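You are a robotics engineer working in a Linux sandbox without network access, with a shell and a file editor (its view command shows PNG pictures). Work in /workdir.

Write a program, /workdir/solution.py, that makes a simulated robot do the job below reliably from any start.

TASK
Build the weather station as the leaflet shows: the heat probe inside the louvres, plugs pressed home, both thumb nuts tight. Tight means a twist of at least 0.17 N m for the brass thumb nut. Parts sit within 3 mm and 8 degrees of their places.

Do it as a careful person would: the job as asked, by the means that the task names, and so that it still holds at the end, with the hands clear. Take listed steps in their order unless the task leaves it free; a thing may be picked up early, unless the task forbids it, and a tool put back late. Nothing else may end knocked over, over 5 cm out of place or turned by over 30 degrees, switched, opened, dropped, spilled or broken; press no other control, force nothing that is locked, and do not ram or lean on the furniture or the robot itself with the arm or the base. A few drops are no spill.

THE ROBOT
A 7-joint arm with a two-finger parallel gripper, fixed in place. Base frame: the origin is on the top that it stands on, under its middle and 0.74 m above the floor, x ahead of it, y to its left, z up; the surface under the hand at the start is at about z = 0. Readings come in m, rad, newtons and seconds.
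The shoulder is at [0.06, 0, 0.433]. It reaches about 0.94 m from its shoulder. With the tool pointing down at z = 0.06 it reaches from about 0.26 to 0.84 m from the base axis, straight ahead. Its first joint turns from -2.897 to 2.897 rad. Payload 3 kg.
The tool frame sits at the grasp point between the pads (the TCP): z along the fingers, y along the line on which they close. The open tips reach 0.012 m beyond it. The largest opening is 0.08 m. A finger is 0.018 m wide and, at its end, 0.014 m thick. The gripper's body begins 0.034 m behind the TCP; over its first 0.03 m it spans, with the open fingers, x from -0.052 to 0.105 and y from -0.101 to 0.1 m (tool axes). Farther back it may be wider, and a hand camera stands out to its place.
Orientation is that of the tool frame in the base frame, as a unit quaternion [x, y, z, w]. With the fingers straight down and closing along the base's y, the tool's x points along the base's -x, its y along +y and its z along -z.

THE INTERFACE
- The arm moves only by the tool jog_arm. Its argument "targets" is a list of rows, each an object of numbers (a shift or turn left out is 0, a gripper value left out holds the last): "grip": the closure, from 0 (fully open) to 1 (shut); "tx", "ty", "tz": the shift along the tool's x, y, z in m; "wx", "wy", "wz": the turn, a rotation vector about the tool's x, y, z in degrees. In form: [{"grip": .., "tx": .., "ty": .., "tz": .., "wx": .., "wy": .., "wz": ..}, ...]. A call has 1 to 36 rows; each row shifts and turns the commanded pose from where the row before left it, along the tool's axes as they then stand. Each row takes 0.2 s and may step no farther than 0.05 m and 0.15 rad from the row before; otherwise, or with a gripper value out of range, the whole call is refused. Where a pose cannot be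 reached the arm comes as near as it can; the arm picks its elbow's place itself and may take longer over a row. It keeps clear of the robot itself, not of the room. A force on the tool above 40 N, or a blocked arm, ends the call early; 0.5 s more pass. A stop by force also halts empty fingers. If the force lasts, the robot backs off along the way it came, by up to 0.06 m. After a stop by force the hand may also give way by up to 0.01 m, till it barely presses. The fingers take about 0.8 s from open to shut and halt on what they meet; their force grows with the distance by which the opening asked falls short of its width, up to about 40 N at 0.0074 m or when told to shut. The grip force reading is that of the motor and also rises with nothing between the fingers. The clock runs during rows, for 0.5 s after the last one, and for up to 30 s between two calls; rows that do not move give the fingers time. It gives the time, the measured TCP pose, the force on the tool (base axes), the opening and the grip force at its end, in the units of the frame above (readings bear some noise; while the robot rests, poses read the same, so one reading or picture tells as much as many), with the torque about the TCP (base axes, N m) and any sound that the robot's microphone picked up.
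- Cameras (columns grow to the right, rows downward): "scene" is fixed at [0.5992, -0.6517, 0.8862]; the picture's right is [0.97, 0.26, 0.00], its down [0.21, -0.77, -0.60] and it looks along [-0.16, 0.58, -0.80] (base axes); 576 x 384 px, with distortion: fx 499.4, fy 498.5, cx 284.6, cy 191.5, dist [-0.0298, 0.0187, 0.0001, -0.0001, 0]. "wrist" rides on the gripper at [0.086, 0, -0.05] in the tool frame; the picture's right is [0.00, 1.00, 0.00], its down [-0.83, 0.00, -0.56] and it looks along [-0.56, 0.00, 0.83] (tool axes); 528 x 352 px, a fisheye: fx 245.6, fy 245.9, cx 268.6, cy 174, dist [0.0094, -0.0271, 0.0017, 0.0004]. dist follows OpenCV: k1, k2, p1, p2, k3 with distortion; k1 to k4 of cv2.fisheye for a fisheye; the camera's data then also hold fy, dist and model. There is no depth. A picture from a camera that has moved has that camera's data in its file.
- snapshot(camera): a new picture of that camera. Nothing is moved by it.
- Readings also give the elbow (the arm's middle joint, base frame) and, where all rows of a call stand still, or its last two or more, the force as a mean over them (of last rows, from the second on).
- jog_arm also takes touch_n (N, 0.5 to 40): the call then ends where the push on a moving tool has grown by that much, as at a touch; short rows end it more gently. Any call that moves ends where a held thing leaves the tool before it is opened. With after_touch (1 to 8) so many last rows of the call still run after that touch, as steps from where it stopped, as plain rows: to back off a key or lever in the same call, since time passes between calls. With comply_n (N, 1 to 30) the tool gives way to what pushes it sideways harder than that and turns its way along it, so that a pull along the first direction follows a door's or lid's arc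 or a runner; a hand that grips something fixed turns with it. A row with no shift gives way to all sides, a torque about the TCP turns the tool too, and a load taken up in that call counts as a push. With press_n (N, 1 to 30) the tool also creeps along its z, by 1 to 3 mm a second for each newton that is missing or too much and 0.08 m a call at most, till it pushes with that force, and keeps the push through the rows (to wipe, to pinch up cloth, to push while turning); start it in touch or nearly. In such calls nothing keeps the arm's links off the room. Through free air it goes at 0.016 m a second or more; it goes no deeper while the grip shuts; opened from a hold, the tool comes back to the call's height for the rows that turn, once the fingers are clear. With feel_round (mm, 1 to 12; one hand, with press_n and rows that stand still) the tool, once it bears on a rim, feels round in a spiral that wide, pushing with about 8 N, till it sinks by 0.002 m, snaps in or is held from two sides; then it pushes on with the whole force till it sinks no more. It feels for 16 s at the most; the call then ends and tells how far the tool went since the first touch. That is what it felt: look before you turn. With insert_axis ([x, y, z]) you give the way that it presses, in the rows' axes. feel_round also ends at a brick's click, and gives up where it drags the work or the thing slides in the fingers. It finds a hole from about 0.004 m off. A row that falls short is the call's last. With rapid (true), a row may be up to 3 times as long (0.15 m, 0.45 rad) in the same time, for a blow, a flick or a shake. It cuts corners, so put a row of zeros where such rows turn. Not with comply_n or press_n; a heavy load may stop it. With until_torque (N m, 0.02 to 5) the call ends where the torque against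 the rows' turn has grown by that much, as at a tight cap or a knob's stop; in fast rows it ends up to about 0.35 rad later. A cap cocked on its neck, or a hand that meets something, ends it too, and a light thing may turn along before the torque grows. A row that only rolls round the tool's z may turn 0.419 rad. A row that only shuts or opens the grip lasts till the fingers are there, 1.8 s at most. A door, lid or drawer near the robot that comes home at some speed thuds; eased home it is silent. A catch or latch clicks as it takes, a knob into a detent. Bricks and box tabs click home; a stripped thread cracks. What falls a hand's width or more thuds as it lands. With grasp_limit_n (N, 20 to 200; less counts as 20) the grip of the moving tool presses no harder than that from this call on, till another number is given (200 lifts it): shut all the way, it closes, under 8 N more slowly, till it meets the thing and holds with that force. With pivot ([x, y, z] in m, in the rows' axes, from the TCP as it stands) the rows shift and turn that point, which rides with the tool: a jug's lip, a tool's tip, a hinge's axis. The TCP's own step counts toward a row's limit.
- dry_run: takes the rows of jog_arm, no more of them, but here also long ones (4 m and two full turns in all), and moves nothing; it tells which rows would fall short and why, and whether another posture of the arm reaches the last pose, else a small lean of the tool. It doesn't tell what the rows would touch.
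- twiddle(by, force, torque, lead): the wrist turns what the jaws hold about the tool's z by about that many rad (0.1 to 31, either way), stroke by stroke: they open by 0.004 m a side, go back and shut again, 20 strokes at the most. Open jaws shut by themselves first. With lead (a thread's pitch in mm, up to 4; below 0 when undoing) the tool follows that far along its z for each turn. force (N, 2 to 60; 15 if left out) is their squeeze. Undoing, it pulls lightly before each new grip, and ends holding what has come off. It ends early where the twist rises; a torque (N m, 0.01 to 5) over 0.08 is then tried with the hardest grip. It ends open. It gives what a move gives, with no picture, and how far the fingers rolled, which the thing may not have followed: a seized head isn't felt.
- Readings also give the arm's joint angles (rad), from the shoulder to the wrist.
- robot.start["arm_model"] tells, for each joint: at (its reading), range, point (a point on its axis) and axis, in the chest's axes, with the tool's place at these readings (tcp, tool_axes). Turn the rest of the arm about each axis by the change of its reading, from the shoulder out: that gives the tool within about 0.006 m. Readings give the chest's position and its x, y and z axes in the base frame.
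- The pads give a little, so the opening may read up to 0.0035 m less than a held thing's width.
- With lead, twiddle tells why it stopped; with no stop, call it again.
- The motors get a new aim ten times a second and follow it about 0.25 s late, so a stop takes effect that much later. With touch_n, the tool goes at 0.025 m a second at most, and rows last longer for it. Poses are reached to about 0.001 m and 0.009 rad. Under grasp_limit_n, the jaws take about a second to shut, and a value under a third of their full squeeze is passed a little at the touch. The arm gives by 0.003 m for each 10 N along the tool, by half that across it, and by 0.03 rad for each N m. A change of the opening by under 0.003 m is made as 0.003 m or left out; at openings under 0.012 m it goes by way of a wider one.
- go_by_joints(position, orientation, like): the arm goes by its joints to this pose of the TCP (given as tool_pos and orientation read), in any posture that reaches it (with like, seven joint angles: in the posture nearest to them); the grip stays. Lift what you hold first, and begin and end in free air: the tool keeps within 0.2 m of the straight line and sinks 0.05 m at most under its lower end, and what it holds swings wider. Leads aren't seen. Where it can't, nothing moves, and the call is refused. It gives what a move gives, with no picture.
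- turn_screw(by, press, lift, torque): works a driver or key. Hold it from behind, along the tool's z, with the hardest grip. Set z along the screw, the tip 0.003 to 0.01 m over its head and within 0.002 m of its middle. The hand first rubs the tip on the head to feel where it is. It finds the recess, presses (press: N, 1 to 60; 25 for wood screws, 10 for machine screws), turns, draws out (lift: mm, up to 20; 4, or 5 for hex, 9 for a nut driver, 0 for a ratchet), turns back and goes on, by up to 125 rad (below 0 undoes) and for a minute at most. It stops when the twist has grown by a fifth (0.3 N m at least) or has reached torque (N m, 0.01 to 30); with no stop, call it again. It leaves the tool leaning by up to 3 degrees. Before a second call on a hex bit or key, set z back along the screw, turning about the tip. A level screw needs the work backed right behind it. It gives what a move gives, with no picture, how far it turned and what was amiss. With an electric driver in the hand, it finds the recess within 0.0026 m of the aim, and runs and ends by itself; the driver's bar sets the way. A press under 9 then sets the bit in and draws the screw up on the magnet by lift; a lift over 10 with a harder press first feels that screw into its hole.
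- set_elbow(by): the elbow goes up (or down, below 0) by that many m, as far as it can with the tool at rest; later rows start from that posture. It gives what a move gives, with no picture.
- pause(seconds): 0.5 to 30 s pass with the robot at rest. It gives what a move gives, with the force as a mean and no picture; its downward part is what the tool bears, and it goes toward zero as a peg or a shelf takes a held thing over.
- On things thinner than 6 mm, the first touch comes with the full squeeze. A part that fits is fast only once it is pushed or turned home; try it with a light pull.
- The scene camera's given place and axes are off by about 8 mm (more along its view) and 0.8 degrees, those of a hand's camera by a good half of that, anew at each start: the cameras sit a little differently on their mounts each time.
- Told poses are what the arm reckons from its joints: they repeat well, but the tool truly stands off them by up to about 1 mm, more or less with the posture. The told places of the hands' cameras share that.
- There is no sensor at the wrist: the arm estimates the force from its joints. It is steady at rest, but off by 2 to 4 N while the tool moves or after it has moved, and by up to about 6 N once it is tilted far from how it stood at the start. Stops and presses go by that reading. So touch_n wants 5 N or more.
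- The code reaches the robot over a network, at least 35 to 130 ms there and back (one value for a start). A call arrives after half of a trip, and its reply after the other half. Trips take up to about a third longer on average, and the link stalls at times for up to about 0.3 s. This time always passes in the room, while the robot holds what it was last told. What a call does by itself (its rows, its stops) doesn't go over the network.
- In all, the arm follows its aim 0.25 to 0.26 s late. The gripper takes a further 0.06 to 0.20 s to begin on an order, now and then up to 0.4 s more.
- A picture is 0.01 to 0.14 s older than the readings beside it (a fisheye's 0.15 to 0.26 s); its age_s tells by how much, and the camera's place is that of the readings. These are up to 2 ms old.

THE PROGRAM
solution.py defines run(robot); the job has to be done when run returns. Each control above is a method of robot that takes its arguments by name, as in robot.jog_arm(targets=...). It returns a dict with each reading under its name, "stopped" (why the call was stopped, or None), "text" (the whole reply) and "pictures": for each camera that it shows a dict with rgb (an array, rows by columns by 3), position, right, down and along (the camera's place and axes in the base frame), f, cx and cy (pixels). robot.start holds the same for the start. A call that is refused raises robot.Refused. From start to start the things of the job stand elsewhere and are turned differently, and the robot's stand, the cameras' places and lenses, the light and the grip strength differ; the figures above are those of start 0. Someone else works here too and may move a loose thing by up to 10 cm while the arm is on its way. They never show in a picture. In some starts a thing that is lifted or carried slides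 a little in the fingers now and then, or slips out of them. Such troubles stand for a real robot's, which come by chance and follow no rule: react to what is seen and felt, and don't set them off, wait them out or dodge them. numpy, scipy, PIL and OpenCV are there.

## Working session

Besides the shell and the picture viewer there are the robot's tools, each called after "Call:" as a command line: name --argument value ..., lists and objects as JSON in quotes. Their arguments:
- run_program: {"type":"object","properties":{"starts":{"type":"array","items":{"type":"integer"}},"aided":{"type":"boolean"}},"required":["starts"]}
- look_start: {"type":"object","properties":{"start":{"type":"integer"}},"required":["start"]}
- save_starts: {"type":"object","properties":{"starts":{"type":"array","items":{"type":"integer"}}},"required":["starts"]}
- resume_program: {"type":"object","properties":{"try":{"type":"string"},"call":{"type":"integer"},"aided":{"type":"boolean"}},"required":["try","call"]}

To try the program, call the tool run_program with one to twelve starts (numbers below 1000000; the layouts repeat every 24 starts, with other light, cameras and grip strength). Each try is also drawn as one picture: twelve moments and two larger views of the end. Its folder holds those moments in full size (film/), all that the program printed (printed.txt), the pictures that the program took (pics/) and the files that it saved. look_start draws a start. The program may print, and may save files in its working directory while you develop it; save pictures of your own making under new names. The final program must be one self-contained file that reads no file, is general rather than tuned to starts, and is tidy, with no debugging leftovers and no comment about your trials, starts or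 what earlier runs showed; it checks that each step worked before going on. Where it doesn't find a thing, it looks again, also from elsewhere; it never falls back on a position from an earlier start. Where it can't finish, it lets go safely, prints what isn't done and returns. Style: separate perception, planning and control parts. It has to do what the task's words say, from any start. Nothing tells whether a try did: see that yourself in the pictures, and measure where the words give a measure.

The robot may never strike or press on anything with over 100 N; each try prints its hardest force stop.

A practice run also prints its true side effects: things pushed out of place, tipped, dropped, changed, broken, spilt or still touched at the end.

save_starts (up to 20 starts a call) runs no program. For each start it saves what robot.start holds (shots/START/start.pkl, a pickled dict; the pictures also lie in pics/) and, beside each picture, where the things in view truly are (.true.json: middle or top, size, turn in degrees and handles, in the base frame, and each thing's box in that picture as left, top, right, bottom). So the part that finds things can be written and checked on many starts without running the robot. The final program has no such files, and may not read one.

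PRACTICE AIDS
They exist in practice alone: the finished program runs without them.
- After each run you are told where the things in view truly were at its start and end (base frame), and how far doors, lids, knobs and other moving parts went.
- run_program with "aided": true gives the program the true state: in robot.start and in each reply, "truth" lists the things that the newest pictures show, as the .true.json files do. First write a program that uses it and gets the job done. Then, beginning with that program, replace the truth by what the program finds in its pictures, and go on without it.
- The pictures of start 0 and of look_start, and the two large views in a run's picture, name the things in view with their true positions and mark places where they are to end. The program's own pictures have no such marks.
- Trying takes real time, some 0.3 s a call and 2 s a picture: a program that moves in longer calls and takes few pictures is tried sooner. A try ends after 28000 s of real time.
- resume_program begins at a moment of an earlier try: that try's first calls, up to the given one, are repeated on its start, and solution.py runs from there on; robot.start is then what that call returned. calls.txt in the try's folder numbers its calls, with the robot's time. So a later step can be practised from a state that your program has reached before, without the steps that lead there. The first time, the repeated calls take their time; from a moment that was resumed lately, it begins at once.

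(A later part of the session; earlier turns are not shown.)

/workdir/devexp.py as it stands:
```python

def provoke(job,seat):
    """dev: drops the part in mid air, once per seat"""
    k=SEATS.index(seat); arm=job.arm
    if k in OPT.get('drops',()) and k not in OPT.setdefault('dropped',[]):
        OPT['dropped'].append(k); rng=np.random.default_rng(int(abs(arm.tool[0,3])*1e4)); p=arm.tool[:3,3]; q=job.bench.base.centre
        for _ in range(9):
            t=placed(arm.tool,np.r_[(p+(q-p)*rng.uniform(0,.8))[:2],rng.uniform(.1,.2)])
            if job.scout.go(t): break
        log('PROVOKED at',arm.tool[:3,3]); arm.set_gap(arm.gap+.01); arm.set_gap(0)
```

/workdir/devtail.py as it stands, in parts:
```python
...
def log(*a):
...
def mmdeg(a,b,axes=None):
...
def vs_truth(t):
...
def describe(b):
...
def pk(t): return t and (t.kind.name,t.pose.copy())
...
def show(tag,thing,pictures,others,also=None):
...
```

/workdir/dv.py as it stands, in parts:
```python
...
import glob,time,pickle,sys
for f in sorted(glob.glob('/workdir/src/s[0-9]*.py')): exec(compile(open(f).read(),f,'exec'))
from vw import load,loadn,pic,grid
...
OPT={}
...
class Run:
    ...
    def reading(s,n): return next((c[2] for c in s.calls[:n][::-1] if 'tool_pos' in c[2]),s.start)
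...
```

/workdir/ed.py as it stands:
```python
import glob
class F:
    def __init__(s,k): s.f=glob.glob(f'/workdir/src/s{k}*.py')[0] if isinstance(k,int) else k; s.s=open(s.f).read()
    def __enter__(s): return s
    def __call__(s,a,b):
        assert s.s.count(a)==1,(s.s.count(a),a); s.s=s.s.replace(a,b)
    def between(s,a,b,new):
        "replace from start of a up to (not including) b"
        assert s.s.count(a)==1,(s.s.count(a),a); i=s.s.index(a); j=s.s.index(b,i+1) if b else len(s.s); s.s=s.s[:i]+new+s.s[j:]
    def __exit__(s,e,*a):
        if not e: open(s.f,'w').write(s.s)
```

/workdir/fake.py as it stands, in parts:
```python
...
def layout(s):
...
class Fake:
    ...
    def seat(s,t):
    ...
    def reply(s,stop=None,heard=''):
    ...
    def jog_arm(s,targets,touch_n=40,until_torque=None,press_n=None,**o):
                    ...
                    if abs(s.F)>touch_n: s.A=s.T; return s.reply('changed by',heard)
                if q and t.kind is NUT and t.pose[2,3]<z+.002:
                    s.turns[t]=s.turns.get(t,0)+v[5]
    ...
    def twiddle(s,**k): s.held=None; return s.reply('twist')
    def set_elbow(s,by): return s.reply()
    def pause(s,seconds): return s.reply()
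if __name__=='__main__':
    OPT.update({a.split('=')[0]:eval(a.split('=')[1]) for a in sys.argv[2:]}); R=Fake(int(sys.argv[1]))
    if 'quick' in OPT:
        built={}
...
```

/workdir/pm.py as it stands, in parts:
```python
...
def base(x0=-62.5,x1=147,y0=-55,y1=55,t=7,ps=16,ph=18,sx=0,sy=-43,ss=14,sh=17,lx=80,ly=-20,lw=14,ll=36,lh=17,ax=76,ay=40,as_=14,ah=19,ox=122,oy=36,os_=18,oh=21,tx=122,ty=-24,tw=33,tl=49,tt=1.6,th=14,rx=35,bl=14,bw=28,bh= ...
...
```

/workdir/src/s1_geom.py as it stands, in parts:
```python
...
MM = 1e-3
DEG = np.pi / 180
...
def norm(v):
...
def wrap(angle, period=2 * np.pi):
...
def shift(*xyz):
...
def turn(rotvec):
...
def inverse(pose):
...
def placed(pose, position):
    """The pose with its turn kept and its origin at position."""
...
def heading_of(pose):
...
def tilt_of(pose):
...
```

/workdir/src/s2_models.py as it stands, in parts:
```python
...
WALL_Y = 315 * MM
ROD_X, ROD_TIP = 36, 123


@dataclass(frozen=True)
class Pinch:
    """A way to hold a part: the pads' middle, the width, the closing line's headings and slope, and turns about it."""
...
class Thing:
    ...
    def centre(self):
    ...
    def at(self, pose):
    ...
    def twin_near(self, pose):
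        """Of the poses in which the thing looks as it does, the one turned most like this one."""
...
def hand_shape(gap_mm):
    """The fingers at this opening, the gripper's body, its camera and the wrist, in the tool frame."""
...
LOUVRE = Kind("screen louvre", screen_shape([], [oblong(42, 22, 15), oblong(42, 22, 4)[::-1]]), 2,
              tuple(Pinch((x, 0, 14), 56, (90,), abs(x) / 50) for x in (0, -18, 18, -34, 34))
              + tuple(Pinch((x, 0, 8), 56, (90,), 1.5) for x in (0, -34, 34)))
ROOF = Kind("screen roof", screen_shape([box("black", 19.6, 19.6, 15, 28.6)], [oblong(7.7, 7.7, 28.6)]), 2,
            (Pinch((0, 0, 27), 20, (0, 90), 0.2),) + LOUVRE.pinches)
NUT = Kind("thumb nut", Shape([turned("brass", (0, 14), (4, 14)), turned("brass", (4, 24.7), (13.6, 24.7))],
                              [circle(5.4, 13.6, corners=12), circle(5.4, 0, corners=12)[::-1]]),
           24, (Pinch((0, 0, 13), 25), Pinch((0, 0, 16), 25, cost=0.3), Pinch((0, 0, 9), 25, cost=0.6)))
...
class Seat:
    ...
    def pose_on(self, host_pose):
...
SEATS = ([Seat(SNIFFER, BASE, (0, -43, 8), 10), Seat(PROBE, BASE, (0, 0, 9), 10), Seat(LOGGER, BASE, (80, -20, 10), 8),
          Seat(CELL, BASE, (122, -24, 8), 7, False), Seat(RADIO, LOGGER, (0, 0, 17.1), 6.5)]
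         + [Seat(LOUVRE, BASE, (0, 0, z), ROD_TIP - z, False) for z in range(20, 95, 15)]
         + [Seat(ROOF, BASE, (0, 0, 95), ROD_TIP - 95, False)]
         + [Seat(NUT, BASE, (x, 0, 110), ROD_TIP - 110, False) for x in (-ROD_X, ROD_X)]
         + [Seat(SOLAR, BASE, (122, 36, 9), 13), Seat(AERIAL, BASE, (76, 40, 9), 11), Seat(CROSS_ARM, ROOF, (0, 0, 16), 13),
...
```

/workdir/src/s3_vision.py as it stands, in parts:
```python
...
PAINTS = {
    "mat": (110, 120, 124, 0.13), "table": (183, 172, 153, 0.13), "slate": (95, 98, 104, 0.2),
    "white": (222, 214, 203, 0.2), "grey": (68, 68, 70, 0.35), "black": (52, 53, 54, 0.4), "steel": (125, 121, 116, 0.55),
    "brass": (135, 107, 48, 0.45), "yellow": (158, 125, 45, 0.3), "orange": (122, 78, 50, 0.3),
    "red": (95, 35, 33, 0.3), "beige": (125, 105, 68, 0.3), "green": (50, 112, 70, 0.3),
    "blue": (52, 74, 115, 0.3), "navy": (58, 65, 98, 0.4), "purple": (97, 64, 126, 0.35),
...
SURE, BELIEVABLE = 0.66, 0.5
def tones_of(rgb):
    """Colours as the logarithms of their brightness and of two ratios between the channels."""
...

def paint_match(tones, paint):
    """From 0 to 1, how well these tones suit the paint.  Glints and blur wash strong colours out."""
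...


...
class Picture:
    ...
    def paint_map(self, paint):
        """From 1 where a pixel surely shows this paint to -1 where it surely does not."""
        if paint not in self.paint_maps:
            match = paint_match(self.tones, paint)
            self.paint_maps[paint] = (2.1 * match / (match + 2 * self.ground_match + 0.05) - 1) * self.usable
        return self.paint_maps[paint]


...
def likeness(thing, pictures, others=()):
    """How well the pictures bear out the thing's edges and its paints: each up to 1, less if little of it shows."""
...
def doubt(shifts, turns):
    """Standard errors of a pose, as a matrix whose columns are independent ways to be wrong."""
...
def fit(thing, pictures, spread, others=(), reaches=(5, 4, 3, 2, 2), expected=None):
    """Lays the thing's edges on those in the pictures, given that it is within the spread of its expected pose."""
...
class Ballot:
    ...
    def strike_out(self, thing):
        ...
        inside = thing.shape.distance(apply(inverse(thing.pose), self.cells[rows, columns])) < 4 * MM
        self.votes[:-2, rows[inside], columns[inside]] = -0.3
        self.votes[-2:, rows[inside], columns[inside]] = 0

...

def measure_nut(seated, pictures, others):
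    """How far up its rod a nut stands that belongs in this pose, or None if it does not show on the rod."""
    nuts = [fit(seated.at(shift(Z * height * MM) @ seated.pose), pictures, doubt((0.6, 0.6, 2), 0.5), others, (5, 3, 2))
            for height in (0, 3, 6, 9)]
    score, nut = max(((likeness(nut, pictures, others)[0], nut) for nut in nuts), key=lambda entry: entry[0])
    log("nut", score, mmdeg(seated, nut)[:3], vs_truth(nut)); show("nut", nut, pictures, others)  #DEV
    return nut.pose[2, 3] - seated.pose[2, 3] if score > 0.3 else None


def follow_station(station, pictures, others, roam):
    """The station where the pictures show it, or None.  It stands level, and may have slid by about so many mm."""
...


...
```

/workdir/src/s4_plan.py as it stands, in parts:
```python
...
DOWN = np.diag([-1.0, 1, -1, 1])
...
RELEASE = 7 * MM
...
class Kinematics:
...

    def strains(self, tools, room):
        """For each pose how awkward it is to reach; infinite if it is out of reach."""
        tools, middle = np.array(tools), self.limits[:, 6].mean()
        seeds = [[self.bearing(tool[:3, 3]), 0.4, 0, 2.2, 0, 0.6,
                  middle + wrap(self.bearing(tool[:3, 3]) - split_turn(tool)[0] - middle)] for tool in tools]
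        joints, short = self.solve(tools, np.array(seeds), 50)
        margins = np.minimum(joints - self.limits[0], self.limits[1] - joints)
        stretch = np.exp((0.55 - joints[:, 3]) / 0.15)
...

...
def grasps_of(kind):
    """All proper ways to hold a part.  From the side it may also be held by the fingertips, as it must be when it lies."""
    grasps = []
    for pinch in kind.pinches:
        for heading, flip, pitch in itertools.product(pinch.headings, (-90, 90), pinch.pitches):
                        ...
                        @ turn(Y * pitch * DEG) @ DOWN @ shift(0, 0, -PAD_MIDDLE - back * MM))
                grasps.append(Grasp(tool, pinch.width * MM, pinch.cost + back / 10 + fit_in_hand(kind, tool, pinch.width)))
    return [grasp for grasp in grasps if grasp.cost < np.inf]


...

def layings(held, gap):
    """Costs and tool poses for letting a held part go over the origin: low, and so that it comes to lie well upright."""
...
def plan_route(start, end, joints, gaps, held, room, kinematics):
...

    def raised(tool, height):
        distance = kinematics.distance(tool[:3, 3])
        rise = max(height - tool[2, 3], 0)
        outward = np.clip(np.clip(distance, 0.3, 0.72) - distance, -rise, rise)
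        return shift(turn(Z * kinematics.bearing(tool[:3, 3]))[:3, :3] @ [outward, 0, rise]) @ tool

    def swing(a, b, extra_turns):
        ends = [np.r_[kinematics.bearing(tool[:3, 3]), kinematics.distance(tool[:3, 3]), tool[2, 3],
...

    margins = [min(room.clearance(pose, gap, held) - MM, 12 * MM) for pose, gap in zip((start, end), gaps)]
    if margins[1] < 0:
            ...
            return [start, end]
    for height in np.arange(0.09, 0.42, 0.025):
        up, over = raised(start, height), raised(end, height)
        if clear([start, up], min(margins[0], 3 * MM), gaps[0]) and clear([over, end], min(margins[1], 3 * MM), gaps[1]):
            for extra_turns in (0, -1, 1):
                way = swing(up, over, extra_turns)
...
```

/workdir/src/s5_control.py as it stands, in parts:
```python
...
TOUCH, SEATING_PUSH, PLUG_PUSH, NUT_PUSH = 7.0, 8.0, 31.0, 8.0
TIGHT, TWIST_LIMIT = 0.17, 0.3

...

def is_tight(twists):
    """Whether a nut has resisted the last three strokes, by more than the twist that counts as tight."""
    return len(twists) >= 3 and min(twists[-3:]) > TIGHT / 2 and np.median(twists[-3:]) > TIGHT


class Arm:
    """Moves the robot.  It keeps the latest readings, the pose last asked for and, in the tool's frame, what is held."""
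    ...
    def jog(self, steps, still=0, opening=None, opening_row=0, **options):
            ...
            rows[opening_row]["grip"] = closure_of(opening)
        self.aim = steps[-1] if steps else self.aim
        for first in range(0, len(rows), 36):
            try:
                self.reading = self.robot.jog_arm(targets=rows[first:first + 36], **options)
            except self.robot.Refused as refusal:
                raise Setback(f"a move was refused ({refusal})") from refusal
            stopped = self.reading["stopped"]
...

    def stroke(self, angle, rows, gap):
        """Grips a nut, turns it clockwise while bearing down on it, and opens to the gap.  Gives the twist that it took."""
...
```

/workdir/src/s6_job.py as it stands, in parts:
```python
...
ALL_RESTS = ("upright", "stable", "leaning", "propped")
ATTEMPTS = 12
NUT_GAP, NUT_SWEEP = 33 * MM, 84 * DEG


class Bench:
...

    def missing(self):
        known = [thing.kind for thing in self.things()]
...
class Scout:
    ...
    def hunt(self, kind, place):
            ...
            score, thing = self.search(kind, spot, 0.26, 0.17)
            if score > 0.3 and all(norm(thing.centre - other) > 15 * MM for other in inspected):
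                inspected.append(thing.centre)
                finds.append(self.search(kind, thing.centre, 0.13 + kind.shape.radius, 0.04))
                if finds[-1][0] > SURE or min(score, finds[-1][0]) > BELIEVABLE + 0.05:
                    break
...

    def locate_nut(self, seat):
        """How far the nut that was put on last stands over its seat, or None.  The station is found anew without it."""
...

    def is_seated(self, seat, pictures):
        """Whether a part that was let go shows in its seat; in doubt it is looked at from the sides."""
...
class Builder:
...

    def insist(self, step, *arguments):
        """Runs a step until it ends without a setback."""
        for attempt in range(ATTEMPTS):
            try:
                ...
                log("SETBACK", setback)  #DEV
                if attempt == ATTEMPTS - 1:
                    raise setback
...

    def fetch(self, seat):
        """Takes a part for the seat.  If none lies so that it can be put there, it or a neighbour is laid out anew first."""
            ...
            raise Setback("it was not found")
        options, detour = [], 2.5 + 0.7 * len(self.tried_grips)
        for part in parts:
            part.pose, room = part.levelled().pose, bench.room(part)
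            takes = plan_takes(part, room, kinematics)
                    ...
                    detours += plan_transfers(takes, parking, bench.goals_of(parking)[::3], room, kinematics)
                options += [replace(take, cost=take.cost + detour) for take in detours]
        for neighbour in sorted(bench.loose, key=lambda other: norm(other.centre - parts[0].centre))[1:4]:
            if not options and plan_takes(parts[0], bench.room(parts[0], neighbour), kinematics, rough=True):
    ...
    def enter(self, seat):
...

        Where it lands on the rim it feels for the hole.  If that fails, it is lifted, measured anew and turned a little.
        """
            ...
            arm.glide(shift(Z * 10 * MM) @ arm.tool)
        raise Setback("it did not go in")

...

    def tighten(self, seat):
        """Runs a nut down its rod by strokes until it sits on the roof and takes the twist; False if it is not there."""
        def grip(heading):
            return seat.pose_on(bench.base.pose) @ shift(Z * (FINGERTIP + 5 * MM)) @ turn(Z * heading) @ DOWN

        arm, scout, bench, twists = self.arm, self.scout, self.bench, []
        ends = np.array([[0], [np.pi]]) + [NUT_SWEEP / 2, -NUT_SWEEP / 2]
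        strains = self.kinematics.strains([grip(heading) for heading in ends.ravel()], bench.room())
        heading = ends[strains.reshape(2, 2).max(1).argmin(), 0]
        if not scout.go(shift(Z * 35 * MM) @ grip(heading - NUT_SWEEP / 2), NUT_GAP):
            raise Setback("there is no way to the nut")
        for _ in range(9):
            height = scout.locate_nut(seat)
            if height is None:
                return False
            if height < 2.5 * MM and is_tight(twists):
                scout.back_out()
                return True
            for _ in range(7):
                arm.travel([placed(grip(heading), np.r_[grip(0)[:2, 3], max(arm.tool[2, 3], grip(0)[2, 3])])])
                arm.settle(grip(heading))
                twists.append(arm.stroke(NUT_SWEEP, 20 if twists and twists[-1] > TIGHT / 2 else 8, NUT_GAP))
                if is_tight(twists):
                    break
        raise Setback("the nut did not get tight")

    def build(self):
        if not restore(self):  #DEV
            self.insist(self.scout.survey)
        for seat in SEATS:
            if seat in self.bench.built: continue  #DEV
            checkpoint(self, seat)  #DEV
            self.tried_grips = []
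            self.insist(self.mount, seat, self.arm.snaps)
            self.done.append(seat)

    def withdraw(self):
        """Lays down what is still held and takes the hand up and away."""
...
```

```bash
cd /workdir && cat > e3.py <<'EOF'
from ed import F
with F(2) as r:
    r('''              + tuple(Pinch((x, 0, 8), 56, (90,), 1.5) for x in (0, -34, 34)))
ROOF''','''              + tuple(Pinch((x, 0, 8), 56, (90,), 1.5) for x in (0, -34, 34))
              + tuple(Pinch((x, 0, z), 29, (0,), 2.5) for x in (-35.5, 35.5) for z in (10, 13)))
ROOF''')
    r("ROD_X, ROD_TIP = 36, 123\n","ROD_X, ROD_TIP = 36, 123\nTHREAD_LEAD = 1 * MM / (2 * np.pi)\n")
with F(3) as r:
    r('''        """From 1 where a pixel surely shows this paint to -1 where it surely does not."""
        if paint not in self.paint_maps:
            match = paint_match(self.tones, paint)
''','''        """From 1 where a pixel surely shows this paint to -1 where it surely does not.  Black takes on the table's hue."""
        if paint not in self.paint_maps:
            match = paint_match(self.tones, paint)
            if paint == "black":
                match = np.maximum(match, paint_match(self.tones - TABLE_HUE, paint))
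''')
    r('''def paint_match(tones, paint):''','''TABLE_HUE = tones_of(PAINTS["table"][:3]) * np.float32([0, 0.85, 0.85])


def paint_match(tones, paint):''')
    r("columns[inside]] = -0.3","columns[inside]] = -0.6")
    r.between('def measure_nut(','def follow_station(','''def measure_nut(seated, pictures, others):
    """The nut that belongs in this pose, where it stands on its rod, or None if it does not show there."""
    nuts = [fit(seated.at(shift(Z * height * MM) @ seated.pose), pictures, doubt((1.2, 1.2, 2), 0.5), others, (7, 5, 3, 2))
            for height in (0, 3, 6, 9)]
    score, nut = max(((likeness(nut, pictures, others)[0], nut) for nut in nuts), key=lambda entry: entry[0])
    log("nut", score, mmdeg(seated, nut)[:3], vs_truth(nut)); show("nut", nut, pictures, others)  #DEV
    return nut if score > 0.3 else None


''')
with F(4) as r:
    r('''    def raised(tool, height):
        distance = kinematics.distance(tool[:3, 3])
        rise = max(height - tool[2, 3], 0)
        outward = np.clip(np.clip(distance, 0.3, 0.72) - distance, -rise, rise)
''','''    def raised(tool, height, slant):
        distance = kinematics.distance(tool[:3, 3])
        rise = max(height - tool[2, 3], 0)
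        outward = np.clip(np.clip(distance, 0.22 + 0.08 * slant, 0.8 - 0.08 * slant) - distance, -slant * rise, slant * rise)
''')
    r('''    for height in np.arange(0.09, 0.42, 0.025):
        up, over = raised(start, height), raised(end, height)
''','''    for slants, height in itertools.product(((1, 1), (2, 1), (1, 2), (2, 2)), np.arange(0.09, 0.42, 0.025)):
        up, over = raised(start, height, slants[0]), raised(end, height, slants[1])
''')
    r('''def layings(held, gap):''','''def least_transfer_cost(seat, goals, room, kinematics):
    """What a transfer to this seat would cost if the part stood upright in a handy place."""
    takes = [Take(None, grasp, 0, grasp.cost + lean_cost(grasp.tool)) for grasp in grasps_of(seat.kind)]
    return min((take.cost for take in plan_transfers(takes, seat, goals, room, kinematics)), default=0)


def layings(held, gap):''')
with F(5) as r:
    r("TIGHT, TWIST_LIMIT = 0.17, 0.3","TIGHT, TWIST_LIMITS, TWIST_NOISE = 0.17, (0.3, 0.42), 0.1\nNUT_GAP, NUT_SWEEP = 33 * MM, 84 * DEG")
    r.between('def is_tight(','class Arm','''def is_tight(twists):
    """Whether a nut has taken the twist that counts as tight, and has taken it again in two more strokes."""
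    return len(twists) >= 3 and min(twists[-3], max(twists[-2:])) > TIGHT


''')
    r('''        self.aim = steps[-1] if steps else self.aim
        for first''','''        self.aim = steps[-1] if steps else self.aim
        return self.send(rows, **options)

    def send(self, rows, **options):
        """Runs the rows, listens for snaps and notices when the load is lost.  Tells whether all rows ran."""
        for first''')
    r.between('    def stroke(self','','''    def spin_nut(self, strokes):
        """Runs a free nut down by quick strokes, bearing down on it so that the station stays put."""
        angles = np.array([0.28, 0.28, 0.28, 0.15, 0.01]) * NUT_SWEEP
        rows = [row for gap, sense in ((0, 1), (NUT_GAP, -1))
                for row in [{"grip": closure_of(gap)}] + [row_of(turn(Z * sense * angle)) for angle in angles]]
        self.send(rows * strokes, press_n=NUT_PUSH)
        self.let_go(NUT_GAP)

    def twist_nut(self, limit):
        """Grips a nut, turns it slowly for one stroke or up to this twist, and opens.  Gives the twist that it took."""
        self.set_gap(0)
        gripped = self.gap > NUT_GAP / 2
        if gripped:
            self.send([{}] + [row_of(turn(Z * NUT_SWEEP / 12))] * 12, until_torque=limit, press_n=NUT_PUSH)
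        limited, loaded = "torque" in (self.reading["stopped"] or ""), self.reading["moment"][2]
        self.let_go(NUT_GAP)
        if not gripped:
            raise Setback("the fingers missed the nut")
        log("  st", f"{loaded - self.reading['moment'][2]:.2f}@{split_turn(self.tool)[0] / DEG:.0f}" + "!" * limited)  #DEV
        return limit - TWIST_NOISE if limited else loaded - self.reading["moment"][2]
''')
with F(6) as r:
    r("NUT_GAP, NUT_SWEEP = 33 * MM, 84 * DEG\n",'''# For each try at a hole: the push (N), a turn (degrees) and a shift (mm).
ENTRY_TRIES = ((12, 0, 0, 0), (15, 0, 0, 0), (18, 1, 1, 0.6), (18, -1, -1, 0.6), (18, 0, 0, -1.2))
''')
    r('''    def missing(self):''','''    def at_turn_of(self, seat):
        """The bench as it will be when the steps before this seat's are done."""
        bench, step = Bench(self.mat), SEATS.index(seat)
        bench.base, bench.loose = self.base, [part for part in self.loose if part.kind in [seat.kind for seat in SEATS[step:]]]
        for earlier in SEATS[:step]:
            bench.add(earlier, bench.goals_of(earlier)[0])
        return bench

    def missing(self):''')
    r('''            if score > 0.3 and all(norm(thing.centre - other) > 15 * MM for other in inspected):
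''','''            if score > BELIEVABLE or (score > 0.3 and all(norm(thing.centre - other) > 15 * MM for other in inspected)):
''')
    r("if finds[-1][0] > SURE or min(score, finds[-1][0]) > BELIEVABLE + 0.05:","if finds[-1][0] > np.clip(2 * BELIEVABLE + 0.08 - score, BELIEVABLE, SURE):")
    r.between('    def locate_nut(','    def is_seated(','''    def locate_nut(self, seat, views):
        """The nut that was put on last, as seen from these tool poses, or None.  The station is found anew without it."""
        bench, pictures = self.bench, [self.picture() for view in views if self.go(view, NUT_GAP)]
        if not pictures:
            raise Setback("there is no way to the nut")
        for roam in (0, 8):
            if roam:
                pictures += self.look(bench.built_parts()[-1].centre, (-45, 55, 0.18), (45, 55, 0.18))
            known = bench.built.pop(seat)
            self.track_station(pictures, roam)
            nut = measure_nut(Thing(NUT, seat.pose_on(bench.base.pose)), pictures, bench.things())
            bench.built[seat] = inverse(bench.base.pose) @ nut.pose if nut else known
            if nut:
                return nut
        return None

''')
    r('''        options, detour = [], 2.5 + 0.7 * len(self.tried_grips)
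''','''        options = []
''')
    r('''                options += [replace(take, cost=take.cost + detour) for take in detours]
''','''                extra = 0.7 * len(self.tried_grips) + least_transfer_cost(seat, bench.goals_of(seat), room, kinematics)
                options += [replace(take, cost=take.cost + extra) for take in detours]
''')
    r('''    def fetch(self, seat):''','''    def bring_near(self, seat):
        """Moves a far part to a handy spot if the station will stand in the arm's way by the time of its step."""
        later = self.bench.at_turn_of(seat)
        for part in later.loose:
            if part.kind is seat.kind and self.kinematics.distance(part.centre) > 0.65:
                if sum(take.cost < 3.5 for take in plan_takes(part, later.room(part), self.kinematics)) < 8:
                    self.take(plan_tumbles(plan_takes(part, self.bench.room(part), self.kinematics)))
        if self.arm.held:
            self.set_down()

    def fetch(self, seat):''')
    r.between('''        Where it lands on the rim it feels''','''        raise Setback("it did not go in")''','''        Where it lands on the rim it feels for the hole.  If that fails, it is lifted, measured anew and moved a little.
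        """
        def tool_at(height, twist=0, x=0, y=0):
            return shift(x * MM, y * MM, height) @ goal @ turn(Z * twist * DEG) @ inverse(arm.held.pose)

        def is_in():
            pose = inverse(goal) @ arm.tool @ arm.held.pose
            log("poke", pose[:3, 3] / MM, tilt_of(pose) / DEG)  #DEV
            return arm.snaps > snaps or (pose[2, 3] < max(entry - 4 * MM, 3.6 * MM) and norm(pose[:2, 3]) < 4 * MM
                                         and tilt_of(pose) < 12 * DEG)

        arm, scout, entry, snaps = self.arm, self.scout, seat.entry * MM, self.arm.snaps
        goal = self.choose_goal(seat, self.bench.goals_of(seat))
        pictures = scout.approach(tool_at(entry), Z)
        if not pictures:
            self.set_down()
            raise Setback("there was no way to its place")
        scout.locate_held(pictures)
        goal = self.choose_goal(seat, [scout.locate_seat(seat, goal, pictures)])
        for force, *nudge in ENTRY_TRIES:
            arm.travel([tool_at(entry + 12 * MM)], 0.2)
            pictures.append(scout.picture())
            scout.locate_held(pictures[-1:])
            goal = self.choose_goal(seat, [scout.locate_seat(seat, goal, pictures)])
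            lowest, step, pictures = -2 * MM, 1.2 * MM, []
            if seat.kind is LOUVRE:
                lowest, step = self.bench.room().shortfall(tool_at(0), arm.gap + RELEASE, entry), 4 * MM
            arm.sink_to(tool_at(entry + 3 * MM, *nudge))
            arm.creep(tool_at(entry - (8 if entry > 20 * MM else 5) * MM, *nudge), MM)
            if not is_in() and seat.kind is not LOUVRE:
                log("feel")  #DEV
                arm.feel_for_hole(force)
                if arm.snaps == snaps:
                    picture = scout.picture()
                    scout.locate_held([picture])
                    with suppress(Setback):
                        goal = scout.locate_seat(seat, goal, [picture])
            if is_in():
                if arm.snaps == snaps:
                    arm.creep(placed(arm.tool, np.r_[arm.tool[:2, 3], tool_at(lowest)[2, 3]]), step)
                is_in()  #DEV
                return goal
            arm.glide(shift(Z * 10 * MM) @ arm.tool)
''')
    r.between('    def tighten(','    def build(','''    def tighten(self, seat):
        """Runs a nut down its rod by strokes until it sits on the roof and takes the twist; False if it is not there."""
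        def grip(heading, lift=0):
            return seat.pose_on(bench.base.pose) @ shift(Z * (FINGERTIP + (5 + lift) * MM)) @ turn(Z * heading) @ DOWN

        arm, scout, bench, twists = self.arm, self.scout, self.bench, []
        sweeps = np.array([[0], [np.pi]]) + [-NUT_SWEEP / 2, NUT_SWEEP / 2]
        strains = self.kinematics.strains([grip(heading) for heading in sweeps.ravel()], bench.room())
        sweep = sweeps[strains.reshape(2, 2).max(1).argmin()]
        for _ in range(9):
            nut = scout.locate_nut(seat, [grip(heading, 25) for heading in sweep])
            height = bench.built[seat][2, 3] - seat.at[2] * MM
            if not nut or (height < 2 * MM and is_tight(twists)):
                return bool(nut)
            start = placed(grip(sweep[1]), np.r_[nut.pose[:2, 3], grip(0)[2, 3]])
            if not scout.go(shift(Z * 20 * MM) @ start, NUT_GAP):
                raise Setback("there is no way to the nut")
            arm.travel([start], 0.12)
            free_strokes = int((height - 0.6 * MM) / THREAD_LEAD / NUT_SWEEP)
            if free_strokes > 2:
                arm.spin_nut(min(free_strokes, 15))
            for _ in range(7 * (free_strokes <= 2)):
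                arm.travel([start])
                twists.append(arm.twist_nut(TWIST_LIMITS[bool(twists) and twists[-1] > TIGHT]))
                if is_tight(twists):
                    break
            arm.travel([shift(Z * 25 * MM) @ arm.tool], 0.2)
        raise Setback("the nut did not get tight")

''')
    r('''            self.tried_grips = []
''','''            self.tried_grips = []
            for late_seat in SEATS[-2:] if seat.kind is ROOF else ():
                with suppress(Setback):
                    self.insist(self.bring_near, late_seat, attempts=3)
''')
    r('''    def insist(self, step, *arguments):''','''    def insist(self, step, *arguments, attempts=12):''')
    r("for attempt in range(ATTEMPTS):","for attempt in range(attempts):")
    r("if attempt == ATTEMPTS - 1:","if attempt == attempts - 1:")
    r("ATTEMPTS = 12\n","")
with F('fake.py') as r:
    r("    run(R)",'''    if OPT.get('blind'):
        def near(kind,p): return min([l for l in R.L if l.kind is kind],key=lambda l:norm(l.centre-p))
        Scout.picture=lambda s:1; Scout.track_station=lambda s,p,roam=0:bool(p); Scout.locate_seat=lambda s,seat,goal,p:goal; Scout.locate_held=lambda s,p:True; Scout.is_seated=lambda s,seat,p:True
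        def search(s,kind,place,distance,reach):
            P=s.look(place,(-50,62,distance),(5,90,distance),(60,62,distance)); t=near(kind,place); return (1,t.at(t.pose.copy())) if P else (0,None)
        Scout.search=search
        def confirm(s,part,p): part.pose=near(part.kind,part.centre).twin_near(part.pose)
        Builder.confirm=confirm
        def mn(seated,p,o): t=near(NUT,seated.centre); return t.at(placed(t.pose,np.r_[t.pose[:2,3],R.seat(t)[1]]))
        dv.measure_nut=mn
    run(R)''')
    r("if q and t.kind is NUT and t.pose[2,3]<z+.002:","if q and t.kind is NUT and t.pose[2,3]<z+.002:")
EOF
python e3.py && python build.py && cat > pl.sh <<'EOF'
#!/bin/bash
# plan-only run of layouts
printf '%s\n' "$@" | xargs -P2 -I{} sh -c 'python fake.py {} quick=0 blind=1 > /tmp/p{}.txt 2>&1'
for l in "$@"; do echo -n "$l: "; awk '/=====/{st=$4} /SETBACK/{$1=$2=$3=""; printf "[%s%s]", st, substr($0,3,28)} /set down/{printf "(sd%s)",st} /FAKE: short/{printf "S%s",st} /Error|Not done|END/{printf " %s", $0}' /tmp/p$l.txt | cut -c1-330; echo; done
EOF
chmod +x pl.sh; time ./pl.sh 4 17 19 23 | grep .
```

```text
2483 lines
Still running in the background as job /tmp/bash_jobs.1000/4c6678a0eb62 (pid 6680).
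```

```bash
cd /workdir; ps aux | grep fake.py | grep -v "sh -c\|grep\|xargs" | cut -c1-140; for l in 4 17 19 23; do echo == $l; grep -v "poke\| s \|elbow" /tmp/p$l.txt | tail -8 | cut -c1-150; done
```

```text
== 4
388 649s take cost 0.32 w 16 open 28 lean 10 pitch 10 at [0. 0. 22.]
391 652s shut 15.21
404 669s ===== 17 cup wheel real 236 cpu 194
404 669s plan 272
405 671s take cost 0.73 w 16 open 28 lean 10 pitch 10 at [0. 0. 26.]
408 675s shut 15.21
The weather station is built.
422 696s END real 277 cpu 227
== 17
== 19
== 23grep: /tmp/p23.txt: No such file or directory
```

```bash
cd /workdir; pkill -INT -f "fake.py 17"; sleep 1; kill -- -$(cat /tmp/bash_jobs.1000/4c6678a0eb62/pid); grep "=====" /tmp/p4.txt | awk '{printf "%s:%s ",$4,$NF}'; echo; grep "=====\|SETB\|plan" /tmp/p17.txt | cut -c1-60 | tail -32 | tr '\n' '|'; grep -A40 Traceback /tmp/p17.txt | grep File | awk '{printf "%s ", $NF}'; sed -i 's/python fake.py/timeout 280 python -u fake.py/' pl.sh; timeout 250 python -m cProfile -o /tmp/prof fake.py 4 quick=5 blind=1 stop=11 > /dev/null; python -c "
import pstats; pstats.Stats('/tmp/prof').sort_stats('cumtime').print_stats(32)" | tail -34 | cut -c1-130 | sed 's/\/workdir\/src\///'
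```

```text
0:1 1:15 2:32 3:36 4:41 5:45 6:62 7:71 8:78 9:82 10:84 11:110 12:139 13:151 14:156 15:177 16:179 17:194 
0 0s ===== 0 smoke sniffer real 0 cpu 1|0 0s plan 380|22 29s ===== 1 heat probe real 19 cpu 15|22 29s plan 506|42 59s ===== 2 logger board real 36 cpu 31|42 59s plan 46|58 98s SETBACK it lay awkwardly|58 98s plan 48|78 125s ===== 3 cell pack real 49 cpu 41|78 125s plan 74|94 165s SETBACK it lay awkwardly|94 165s plan 4|113 195s ===== 4 radio module real 59 cpu 50|113 195s plan 18|113 195s SETBACK there is no way to it|113 195s plan 18|113 195s SETBACK there is no way to it|113 195s SETBACK the station was not found|113 195s plan 18|Traceback (most recent call last):
  File "<string>", line 2, in <module>
    import pstats; pstats.Stats('/tmp/prof').sort_stats('cumtime').print_stats(32)
                   ~~~~~~~~~~~~^^^^^^^^^^^^^
    self.init(arg)
    ~~~~~~~~~^^^^^
    self.load_stats(arg)
    ~~~~~~~~~~~~~~~^^^^^
    with open(arg, 'rb') as f:
         ~~~~^^^^^^^^^^^
FileNotFoundError: [Errno 2] No such file or directory: '/tmp/prof'
```

```bash
cd /workdir; cat > t45.py <<'EOF'
import sys,runpy,dv,time,cProfile,pstats
from dv import *
orig=dv.plan_route; fails=[0]
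def pr(start,end,joints,gaps,held,room,kin):
    t=time.time(); r=orig(start,end,joints,gaps,held,room,kin)
    if r is None or time.time()-t>1.5:
        print('ROUTE',r is not None,round(time.time()-t,1),'q',joints,'from',start[:3,3],start[:3,2],'to',end[:3,3],end[:3,2],'cl',round(room.clearance(start,gaps[0],held)/MM,1),round(room.clearance(end,gaps[1],held)/MM,1),kin.strains([end],room))
        if r is None:
            fails[0]+=1; pickle.dump((start,end,joints,gaps,pk(held),room.points,pk(room.mat)),open(f'/tmp/route{sys.argv[1]}_{fails[0]}.pkl','wb'))
            if fails[0]>3: raise KeyboardInterrupt
    return r
dv.plan_route=pr
p=cProfile.Profile(); p.enable()
try: runpy.run_path('fake.py',run_name='__main__')
finally: p.disable(); p.dump_stats('/tmp/prof'+sys.argv[1])
EOF
(timeout -s INT 130 python -u t45.py 17 quick=3 blind=1 stop=6 2>&1 | grep "ROUTE\|SETB\|take\|Error" | cut -c1-230 > /tmp/a1) & timeout -s INT 130 python -u t45.py 4 quick=5 blind=1 stop=11 2>&1 | grep "ROUTE\|SETB\|take\|Error" | cut -c1-230 > /tmp/a2; wait; cat /tmp/a1; echo; cat /tmp/a2;  python -c "
import pstats; pstats.Stats('/tmp/prof4').sort_stats('cumtime').print_stats('src',24)" | tail -26 | awk '{print $1,$2,$4,$NF}' | sed 's/\/workdir\/src\///' | tr '\n' ';'
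```

```text
3 4s take cost 4.13 w 28 open 40 lean 20 pitch 20 at [0. 0. 20.]
18 40s SETBACK it lay awkwardly
20 45s take cost 3.88 w 44 open 56 lean 20 pitch 20 at [0. 0. 20.]
ROUTE False 14.6 q [ 0.59  0.75 -0.51  2.31  2.33  0.06  1.84] from [ 0.47 -0.1   0.08] [ 0.24 -0.24 -0.94] to [ 0.66 -0.17  0.09] [-0.45  0.45 -0.77] cl 10.1 20.0 [0.13]
ROUTE False 13.8 q [ 0.59  0.75 -0.51  2.31  2.33  0.06  1.84] from [ 0.47 -0.1   0.08] [ 0.24 -0.24 -0.94] to [ 0.62 -0.22  0.09] [-0.45  0.45 -0.77] cl 10.1 16.2 [0.05]
ROUTE False 16.1 q [ 0.59  0.75 -0.51  2.31  2.33  0.06  1.84] from [ 0.47 -0.1   0.08] [ 0.24 -0.24 -0.94] to [ 0.57 -0.12  0.06] [-0.45  0.45 -0.77] cl 10.1 9.3 [0.02]
ROUTE False 15.5 q [ 0.59  0.75 -0.51  2.31  2.33  0.06  1.84] from [ 0.47 -0.1   0.08] [ 0.24 -0.24 -0.94] to [ 0.56 -0.11  0.04] [-0.45  0.45 -0.77] cl 10.1 9.1 [0.02]

2 4s take cost 1.88 w 56 open 68 lean 0 pitch 0 at [0. 0. 14.]
18 32s take cost 1.79 w 56 open 68 lean 0 pitch 0 at [0. 0. 14.]
34 61s take cost 1.45 w 56 open 68 lean 10 pitch 10 at [0. 0. 14.]
50 88s take cost 2.51 w 56 open 68 lean 10 pitch 10 at [0. 0. 14.]
ROUTE False 12.1 q [ 0.49  1.67 -2.8   0.8  -2.08 -0.52  2.02] from [ 0.5  -0.05  0.21] [-0.12  0.12 -0.98] to [ 0.44 -0.03  0.19] [-0.12  0.12 -0.98] cl 20.0 20.0 [0.19]
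ROUTE False 9.8 q [ 0.49  1.67 -2.8   0.8  -2.08 -0.52  2.02] from [ 0.5  -0.05  0.21] [-0.12  0.12 -0.98] to [ 0.44 -0.03  0.18] [-0.12  0.12 -0.98] cl 20.0 20.0 [0.18]
ROUTE False 10.0 q [ 0.49  1.67 -2.8   0.8  -2.08 -0.52  2.02] from [ 0.5  -0.05  0.21] [-0.12  0.12 -0.98] to [ 0.41 -0.34  0.05] [-0.09 -0.15 -0.98] cl 20.0 20.0 [0.09]
ROUTE False 9.4 q [ 0.49  1.67 -2.8   0.8  -2.08 -0.52  2.02] from [ 0.5  -0.05  0.21] [-0.12  0.12 -0.98] to [ 0.41 -0.34  0.05] [ 0.09  0.15 -0.98] cl 20.0 20.0 [0.05]
1 0.000 95.876 s6_job.py:567(run);1 0.000 95.875 s6_job.py:546(build);4 0.000 95.873 s6_job.py:288(insist);4 0.000 95.873 s6_job.py:496(mount);74155 9.757 57.778 s4_plan.py:116(gaps);4 0.002 50.871 s6_job.py:318(fetch);4 0.000 45.002 s6_job.py:477(put);19 0.001 44.871 s6_job.py:80(go);4 0.001 44.849 s6_job.py:429(enter);19 0.024 43.493 s4_plan.py:334(plan_route);54 0.438 42.575 s4_plan.py:230(pose_costs);14 0.086 40.428 s4_plan.py:241(plan_takes);11592 0.441 30.345 s4_plan.py:135(crowding);11312 0.101 29.659 s4_plan.py:246(<lambda>);31321 0.318 29.393 s4_plan.py:131(clearance);1231 0.014 28.801 s4_plan.py:339(clear);8 0.001 25.656 s6_job.py:111(approach);17 0.000 22.984 s6_job.py:118(<genexpr>);27656 0.070 22.667 s4_plan.py:340(<genexpr>);324923 9.369 22.166 s4_plan.py:118(within);1 0.000 20.531 s6_job.py:403(set_down);1 0.000 20.520 s6_job.py:406(<genexpr>);685 0.017 13.013 s4_plan.py:342(reachable);1326 2.665 12.179 s4_plan.py:60(solve);   ;   ;
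```

```bash
cd /workdir; cat > t46.py <<'EOF'
from dv import *
D=[]
for s in (1,2,4,17,19,23):
    R=Run(18,s); kin=Kinematics(R.start); Q=[]
    for n,c in enumerate(R.calls):
        if c[0]=='jog_arm' and not c[2]['stopped']:
            a=R.reading(n); q0=np.array(a['joint angles']); q1=np.array(c[2]['joint angles']); Q.append(q1)
            if abs(q1-q0).max()>.5:
                T=kin.forward(q0[None])[0][0]; q=q0[None]
                for r in c[1]['targets']:
                    v=np.array([r.get(k,0) for k in('tx','ty','tz','wx','wy','wz')],float); T=T@shift(v[:3])@turn(v[3:]*DEG); q,_=kin.solve(T[None],q,25)
                D.append((q0,q1,q[0]))
    Q=np.array(Q); print(s,Q.min(0),Q.max(0))
q0,q1,q=map(np.array,zip(*D)); e=q1-q; print(len(e),np.percentile(abs(e),[50,90,98],axis=0))
print('pull on q3',np.polyfit(q[:,2],e[:,2],1),'q5',np.polyfit(q[:,4],e[:,4],1))
for k in np.argsort(-abs(e).max(1))[:5]: print(q0[k],q1[k],q[k])
EOF
timeout 200 python t46.py
```

```text
1 [-0.1  -0.28 -0.57  1.   -1.55 -0.43 -2.71] [2.09 1.25 0.56 2.86 1.31 1.56 1.42]
2 [-0.75 -0.24 -1.34  0.94 -1.58 -0.32 -3.65] [2.09 1.33 0.87 2.96 1.91 1.54 1.45]
4 [-1.07 -0.08 -0.51  1.09 -0.66 -0.39 -2.89] [0.58 1.22 0.61 2.98 0.99 1.56 1.24]
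17 [-1.41 -0.38 -0.41  0.85 -2.06 -0.5  -2.92] [0.94 1.21 0.89 2.89 1.2  1.46 1.29]
19 [-0.1  -0.21 -0.88  0.95 -1.2  -0.28 -2.85] [1.61 1.3  0.37 2.92 1.27 1.57 1.32]
23 [-1.12 -0.13 -0.3   0.72 -0.99 -0.26 -2.63] [1.23 1.43 0.84 2.86 1.26 1.73 1.35]
880 [[0.01 0.   0.01 0.   0.01 0.   0.01]
 [0.02 0.01 0.02 0.01 0.02 0.01 0.02]
 [0.04 0.01 0.04 0.01 0.03 0.01 0.02]]
pull on q3 [-0.03 -0.  ] q5 [-0.02  0.  ]
[ 0.38  0.37  0.24  2.52 -0.34  0.28  0.92] [ 1.49  0.13 -0.22  2.96  1.03  0.24 -2.89] [-0.3   0.37  0.94  2.96 -1.05  0.23 -1.45]
[-0.01  0.51 -0.23  2.86 -0.27 -0.07 -0.29] [-0.71  0.38  0.53  2.77  1.18 -0.04  0.7 ] [-0.77  0.39  0.57  2.79  1.06 -0.06  0.8 ]
[ 0.02  0.4   0.14  2.83 -1.21  0.15  0.58] [-0.27  0.5   0.15  2.81 -1.76  0.21  0.87] [-0.15  0.5   0.05  2.79 -1.78  0.15  0.9 ]
[-0.48 -0.08  0.44  2.68 -0.27  0.74 -0.62] [-0.61  0.11  0.52  2.33 -0.07  1.22  0.04] [-0.51  0.11  0.42  2.33 -0.06  1.22  0.03]
[-0.51  0.1   0.42  2.34 -0.05  1.21  0.03] [-0.62 -0.12  0.5   2.7   0.36  0.78  0.53] [-0.52 -0.11  0.4   2.7   0.35  0.78  0.54]
```

```bash
cd /workdir && cat > e4.py <<'EOF'
from ed import F
with F(4) as r:
    r('''    def strains(self, tools, room):
        """For each pose how awkward it is to reach; infinite if it is out of reach."""
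        tools, middle = np.array(tools), self.limits[:, 6].mean()
        seeds = [[self.bearing(tool[:3, 3]), 0.4, 0, 2.2, 0, 0.6,
                  middle + wrap(self.bearing(tool[:3, 3]) - split_turn(tool)[0] - middle)] for tool in tools]
        joints, short = self.solve(tools, np.array(seeds), 50)
''','''    def roll(self, tool, joints=None):
        """How far the wrist is wound in this pose: with these joint angles, or else within the last joint's range."""
        about = self.limits[:, 6].mean() if joints is None else joints[6] + joints[4] * np.cos(joints[5])
        return about + wrap(self.bearing(tool[:3, 3]) - split_turn(tool)[0] - about)

    def strains(self, tools, room):
        """For each pose how awkward it is to reach; infinite if it is out of reach."""
        seeds = [[self.bearing(tool[:3, 3]), 0.4, 0, 2.2, 0, 0.6, self.roll(tool)] for tool in tools]
        joints, short = self.solve(np.array(tools), np.array(seeds), 50)
''')
    r.between('    def swing(a, b, extra_turns):','    margins = [min(room','''    def swing(a, b):
        ends = [np.r_[kinematics.bearing(tool[:3, 3]), kinematics.distance(tool[:3, 3]), tool[2, 3],
                      kinematics.roll(tool, posture), split_turn(tool)[1]] for tool, posture in ((a, joints), (b, None))]
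        return [shift(kinematics.shoulder * [1, 1, 0] + [distance * np.cos(bearing), distance * np.sin(bearing), z])
                @ turn(lean) @ turn(Z * (bearing - roll)) @ DOWN for bearing, distance, z, roll, *lean
                in np.linspace(*ends, 2 + int(np.abs(ends[1] - ends[0])[[0, 3]] @ [3, 1]))]

''')
    r.between('            for extra_turns in (0, -1, 1):','    return None\n\n\ndef viewpoint','''            way = swing(up, over)
            if clear(way, 15 * MM) and reachable([start] + way + [end]):
                return way + [end]
''')
    r('''    grasps = []
    for pinch in kind.pinches:''','''    grasps, fits = [], {}
    for pinch in kind.pinches:''')
    r('''                grasps.append(Grasp(tool, pinch.width * MM, pinch.cost + back / 10 + fit_in_hand(kind, tool, pinch.width)))
''','''                alike = pinch, pitch, back, kind.is_round or (heading + flip) % (360 // kind.symmetry) + np.sign(flip) * any(pinch.point[:2])
                if alike not in fits:
                    fits[alike] = fit_in_hand(kind, tool, pinch.width)
                grasps.append(Grasp(tool, pinch.width * MM, pinch.cost + back / 10 + fits[alike]))
''')
    r("alike = pinch, pitch, back, kind.is_round or (heading + flip) % (360 // kind.symmetry) + np.sign(flip) * any(pinch.point[:2])",
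      "alike = pinch, pitch, back, (heading + flip) % (360 if any(pinch.point[:2]) else 360 // kind.symmetry)")
with F(6) as r:
    r('''        for part in parts:
            part.pose, room''','''        for part in sorted(parts, key=lambda part: abs(kinematics.distance(part.centre) - 0.45)):
            if any(take.cost < 2.2 for take in options):
                break
            part.pose, room''')
with F('fake.py') as r:
    r("    def set_elbow(s,by): return s.reply()","""    def set_elbow(s,by):
        for _ in range(30):
            q=s.q.copy(); q[0,2]*=.9; q,sh=s.kin.solve(s.T[None],q,25)
            if sh[0]<.001 and abs(s.q[0,2])>.35: s.q=q
        return s.reply()""")
EOF
python e4.py && python build.py && time timeout 400 ./pl.sh 17 19 | grep .; grep "=====" /tmp/p19.txt | awk '{printf "%s:%s ",$4,$NF}'
```

```text
2489 lines
17: [1 there is no way to it](sd2)[2 it lay awkwardly](sd3)[3 it lay awkwardly](sd4)[4 it lay awkwardly][9 there is no way to it][9 there is no way to it]
19: S10S10(sd10) 447 767s END real 223 cpu 170
0:1 1:11 2:25 3:28 4:32 5:36 6:45 7:48 8:51 9:54 10:61 11:100 12:120 13:134 14:139 15:155 16:156 17:164 
real	4m40.094s
user	6m28.868s
sys	0m0.729s
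```

```bash
cd /workdir && grep -B3 -A3 "short" /tmp/p19.txt | cut -c1-120 | head -12; grep -A3 "===== 9\|===== 1 " /tmp/p17.txt | cut -c1-100; cat > t47.py <<'EOF'
from fake import *
for l in map(int,sys.argv[1:]):
    st=pickle.load(open(f'shots/{l}/start.pkl','rb')); kin=Kinematics(st); mat,L=layout(l); b=Bench(mat)
    part=min([t for t in L if t.kind is LOUVRE],key=lambda t:kin.distance(t.centre)); b.loose=[t for t in L if t.kind is not LOUVRE]; room=b.room()
    tk=sorted(plan_takes(part,room,kin),key=lambda t:t.cost); print(l,part.centre.round(3).tolist(),round(heading_of(part.pose)/DEG),len(tk))
    home=shift(.42,0,.3)@DOWN; q=kin.solve(home[None],np.array([[0,.4,0,2.2,0,.6,0]]),50)[0][0]
    for t in tk[:12:4]:
        print('   ',describe(t),round(lean_of(t.tool)/DEG),(room.gaps(hand_shape(round(t.opening/MM)),t.tool)/MM).round().astype(int),[plan_route(home,t.tool@shift(0,0,-d),q,(t.opening,)*2,None,room,kin) is not None for d in (.045,.03)])
EOF
(timeout 150 python t47.py 17 0 7 > /tmp/a1 &  timeout 150 python t47.py 4 8 14 18 > /tmp/a2; wait); cat /tmp/a1 /tmp/a2
```

```text
181 284s poke [-0.01 -0. 0.] 0.00
183 286s ===== 10 screen roof real 88 cpu 61
186 295s take cost 4.02 w 16 open 28 lean 30 pitch 30 at [0. 0. 32.]
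  FAKE: short [0.01]
  FAKE: short [0.]
189 299s shut 15.21
193 315s set down 0.00 1.50 30.00
201 335s plan 10
22 29s ===== 1 heat probe real 15 cpu 13
22 29s plan 506
22 29s SETBACK there is no way to it
22 29s plan 506
--
214 382s ===== 9 screen louvre real 260 cpu 205
214 382s plan 0
214 382s SETBACK there is no way to it
214 382s plan 0
17 [0.178, 0.112, 0.014] -45 0
0 [0.189, -0.062, 0.008] 20 12
    cost 1.89 w 56 open 68 lean 40 pitch 40 at [ 0.  0. 14.] 40 [ 4  4 16 16 20 20 18  7  7 19 20 20] [True, True]
    cost 2.41 w 56 open 68 lean 40 pitch 40 at [34.  0. 14.] 40 [ 4  4 16 10 20 20 20  7 18 20 20 20] [True, True]
    cost 2.87 w 56 open 68 lean -20 pitch -20 at [34.  0. 14.] 20 [ 4  4 14 20 20 20 20 20 18 20 20 20] [False, False]
7 [0.21, -0.075, 0.008] -54 28
    cost 1.64 w 56 open 68 lean 40 pitch 40 at [18.  0. 14.] 40 [ 4  4 16 16 20 20 12 13 20 20 20 20] [True, True]
    cost 2.06 w 56 open 68 lean 20 pitch 20 at [34.  0. 14.] 20 [ 4  4 20 20 20 20 10 20 17 20 20 20] [True, True]
    cost 2.50 w 56 open 68 lean 50 pitch 50 at [ 5.  0. 18.] 50 [ 8  8 18 18 20 20  7  6 20 20 20 20] [True, True]
4 [0.214, 0.076, 0.014] -45 36
    cost 1.80 w 56 open 68 lean 40 pitch 40 at [18.  0. 14.] 40 [ 4  4 16 16 20 20 17 13 20 20 20 20] [True, True]
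    cost 2.20 w 56 open 62 lean 40 pitch 40 at [18.  0. 14.] 40 [ 4  4 16 16 20 20 17 13 20 20 20 20] [True, True]
    cost 2.44 w 56 open 68 lean 20 pitch 20 at [34.  0. 14.] 20 [ 4  4 20 20 20 20 17 20 18 20 20 20] [True, True]
8 [0.205, -0.097, 0.014] -90 4
    cost 4.83 w 29 open 41 lean -20 pitch -20 at [36.  0. 13.] 20 [ 3  3 19 19 20 20 20 16 20 20 20 20] [True, True]
14 [0.249, 0.041, 0.014] -45 76
    cost 1.24 w 56 open 68 lean 30 pitch 30 at [ 0.  0. 14.] 30 [ 3  3 18 18 20 20 20 20 20 20 20 20] [True, True]
    cost 1.64 w 56 open 68 lean 40 pitch 40 at [18.  0. 14.] 40 [ 4  4 16 16 20 20 20 13 20 20 20 20] [True, True]
    cost 1.73 w 56 open 62 lean 40 pitch 40 at [ 0.  0. 14.] 40 [ 4  4 16 16 20 20 20 13 20 20 20 20] [True, True]
18 [0.214, 0.076, 0.014] -45 36
    cost 1.80 w 56 open 68 lean 40 pitch 40 at [18.  0. 14.] 40 [ 4  4 16 16 20 20 17 13 20 20 20 20] [True, True]
    cost 2.20 w 56 open 62 lean 40 pitch 40 at [18.  0. 14.] 40 [ 4  4 16 16 20 20 17 13 20 20 20 20] [True, True]
    cost 2.44 w 56 open 68 lean 20 pitch 20 at [34.  0. 14.] 20 [ 4  4 20 20 20 20 17 20 18 20 20 20] [True, True]
```

```bash
cd /workdir && cat > t48.py <<'EOF'
from fake import *
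l=17
st=pickle.load(open(f'shots/{l}/start.pkl','rb')); kin=Kinematics(st); mat,L=layout(l); b=Bench(mat)
part=min([t for t in L if t.kind is LOUVRE],key=lambda t:kin.distance(t.centre)); b.loose=[t for t in L if t.kind is not LOUVRE]; room=b.room()
LOUVRE.pinches+=tuple(Pinch((x,0,z),56,(90,),1.5) for x in(-42,42) for z in (9,13))
G=[g for g in grasps_of(LOUVRE) if lean_of(part.pose@g.tool)<92*DEG]; T=[part.pose@g.tool for g in G]; S=kin.strains(T,room); out=[]
for g,t,s in zip(G,T,S):
    if s<99:
        a=np.array([room.gaps(hand_shape(round(g.width/MM+6)),t@shift(0,0,-d*MM)) for d in (0,10,25,50)])/MM; out.append((a.min(),a.min(1).round(1),a.argmin(1),s,describe(Take(part,g,0,0))))
for o in sorted(out,key=lambda o:-o[0])[:8]: print(*o[1:3],round(o[3],1),o[4][10:])
EOF
timeout 100 python t48.py
```

```text
[ 0.   3.5 10.2 16.3] [ 6  6  6 11] 0.5 w 56 open 0 lean 40 pitch 40 at [42.  0. 13.]
[-1.5  3.8 10.1 13.8] [ 0  6  6 11] 0.5 w 56 open 0 lean 40 pitch 40 at [42.  0.  9.]
[-4.6 -1.3  6.  16.7] [6 6 6 6] 0.5 w 56 open 0 lean 40 pitch 40 at [34.  0.  8.]
[-6.1 -2.   3.7 11.2] [6 6 6 6] 1.1 w 56 open 0 lean -30 pitch -30 at [42.  0.  9.]
[-6.1 -2.   3.7 11.2] [6 6 6 6] 0.9 w 56 open 0 lean 30 pitch 30 at [42.  0.  9.]
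[-6.3 -2.5  3.1 12.6] [6 6 6 6] 0.9 w 56 open 0 lean 30 pitch 30 at [42.  0. 13.]
[-6.3 -2.5  3.1 12.6] [6 6 6 6] 1.2 w 56 open 0 lean -30 pitch -30 at [42.  0. 13.]
[-6.4 -0.9  4.9 15.6] [6 6 6 6] 0.5 w 56 open 0 lean 40 pitch 40 at [34.  0. 14.]
```

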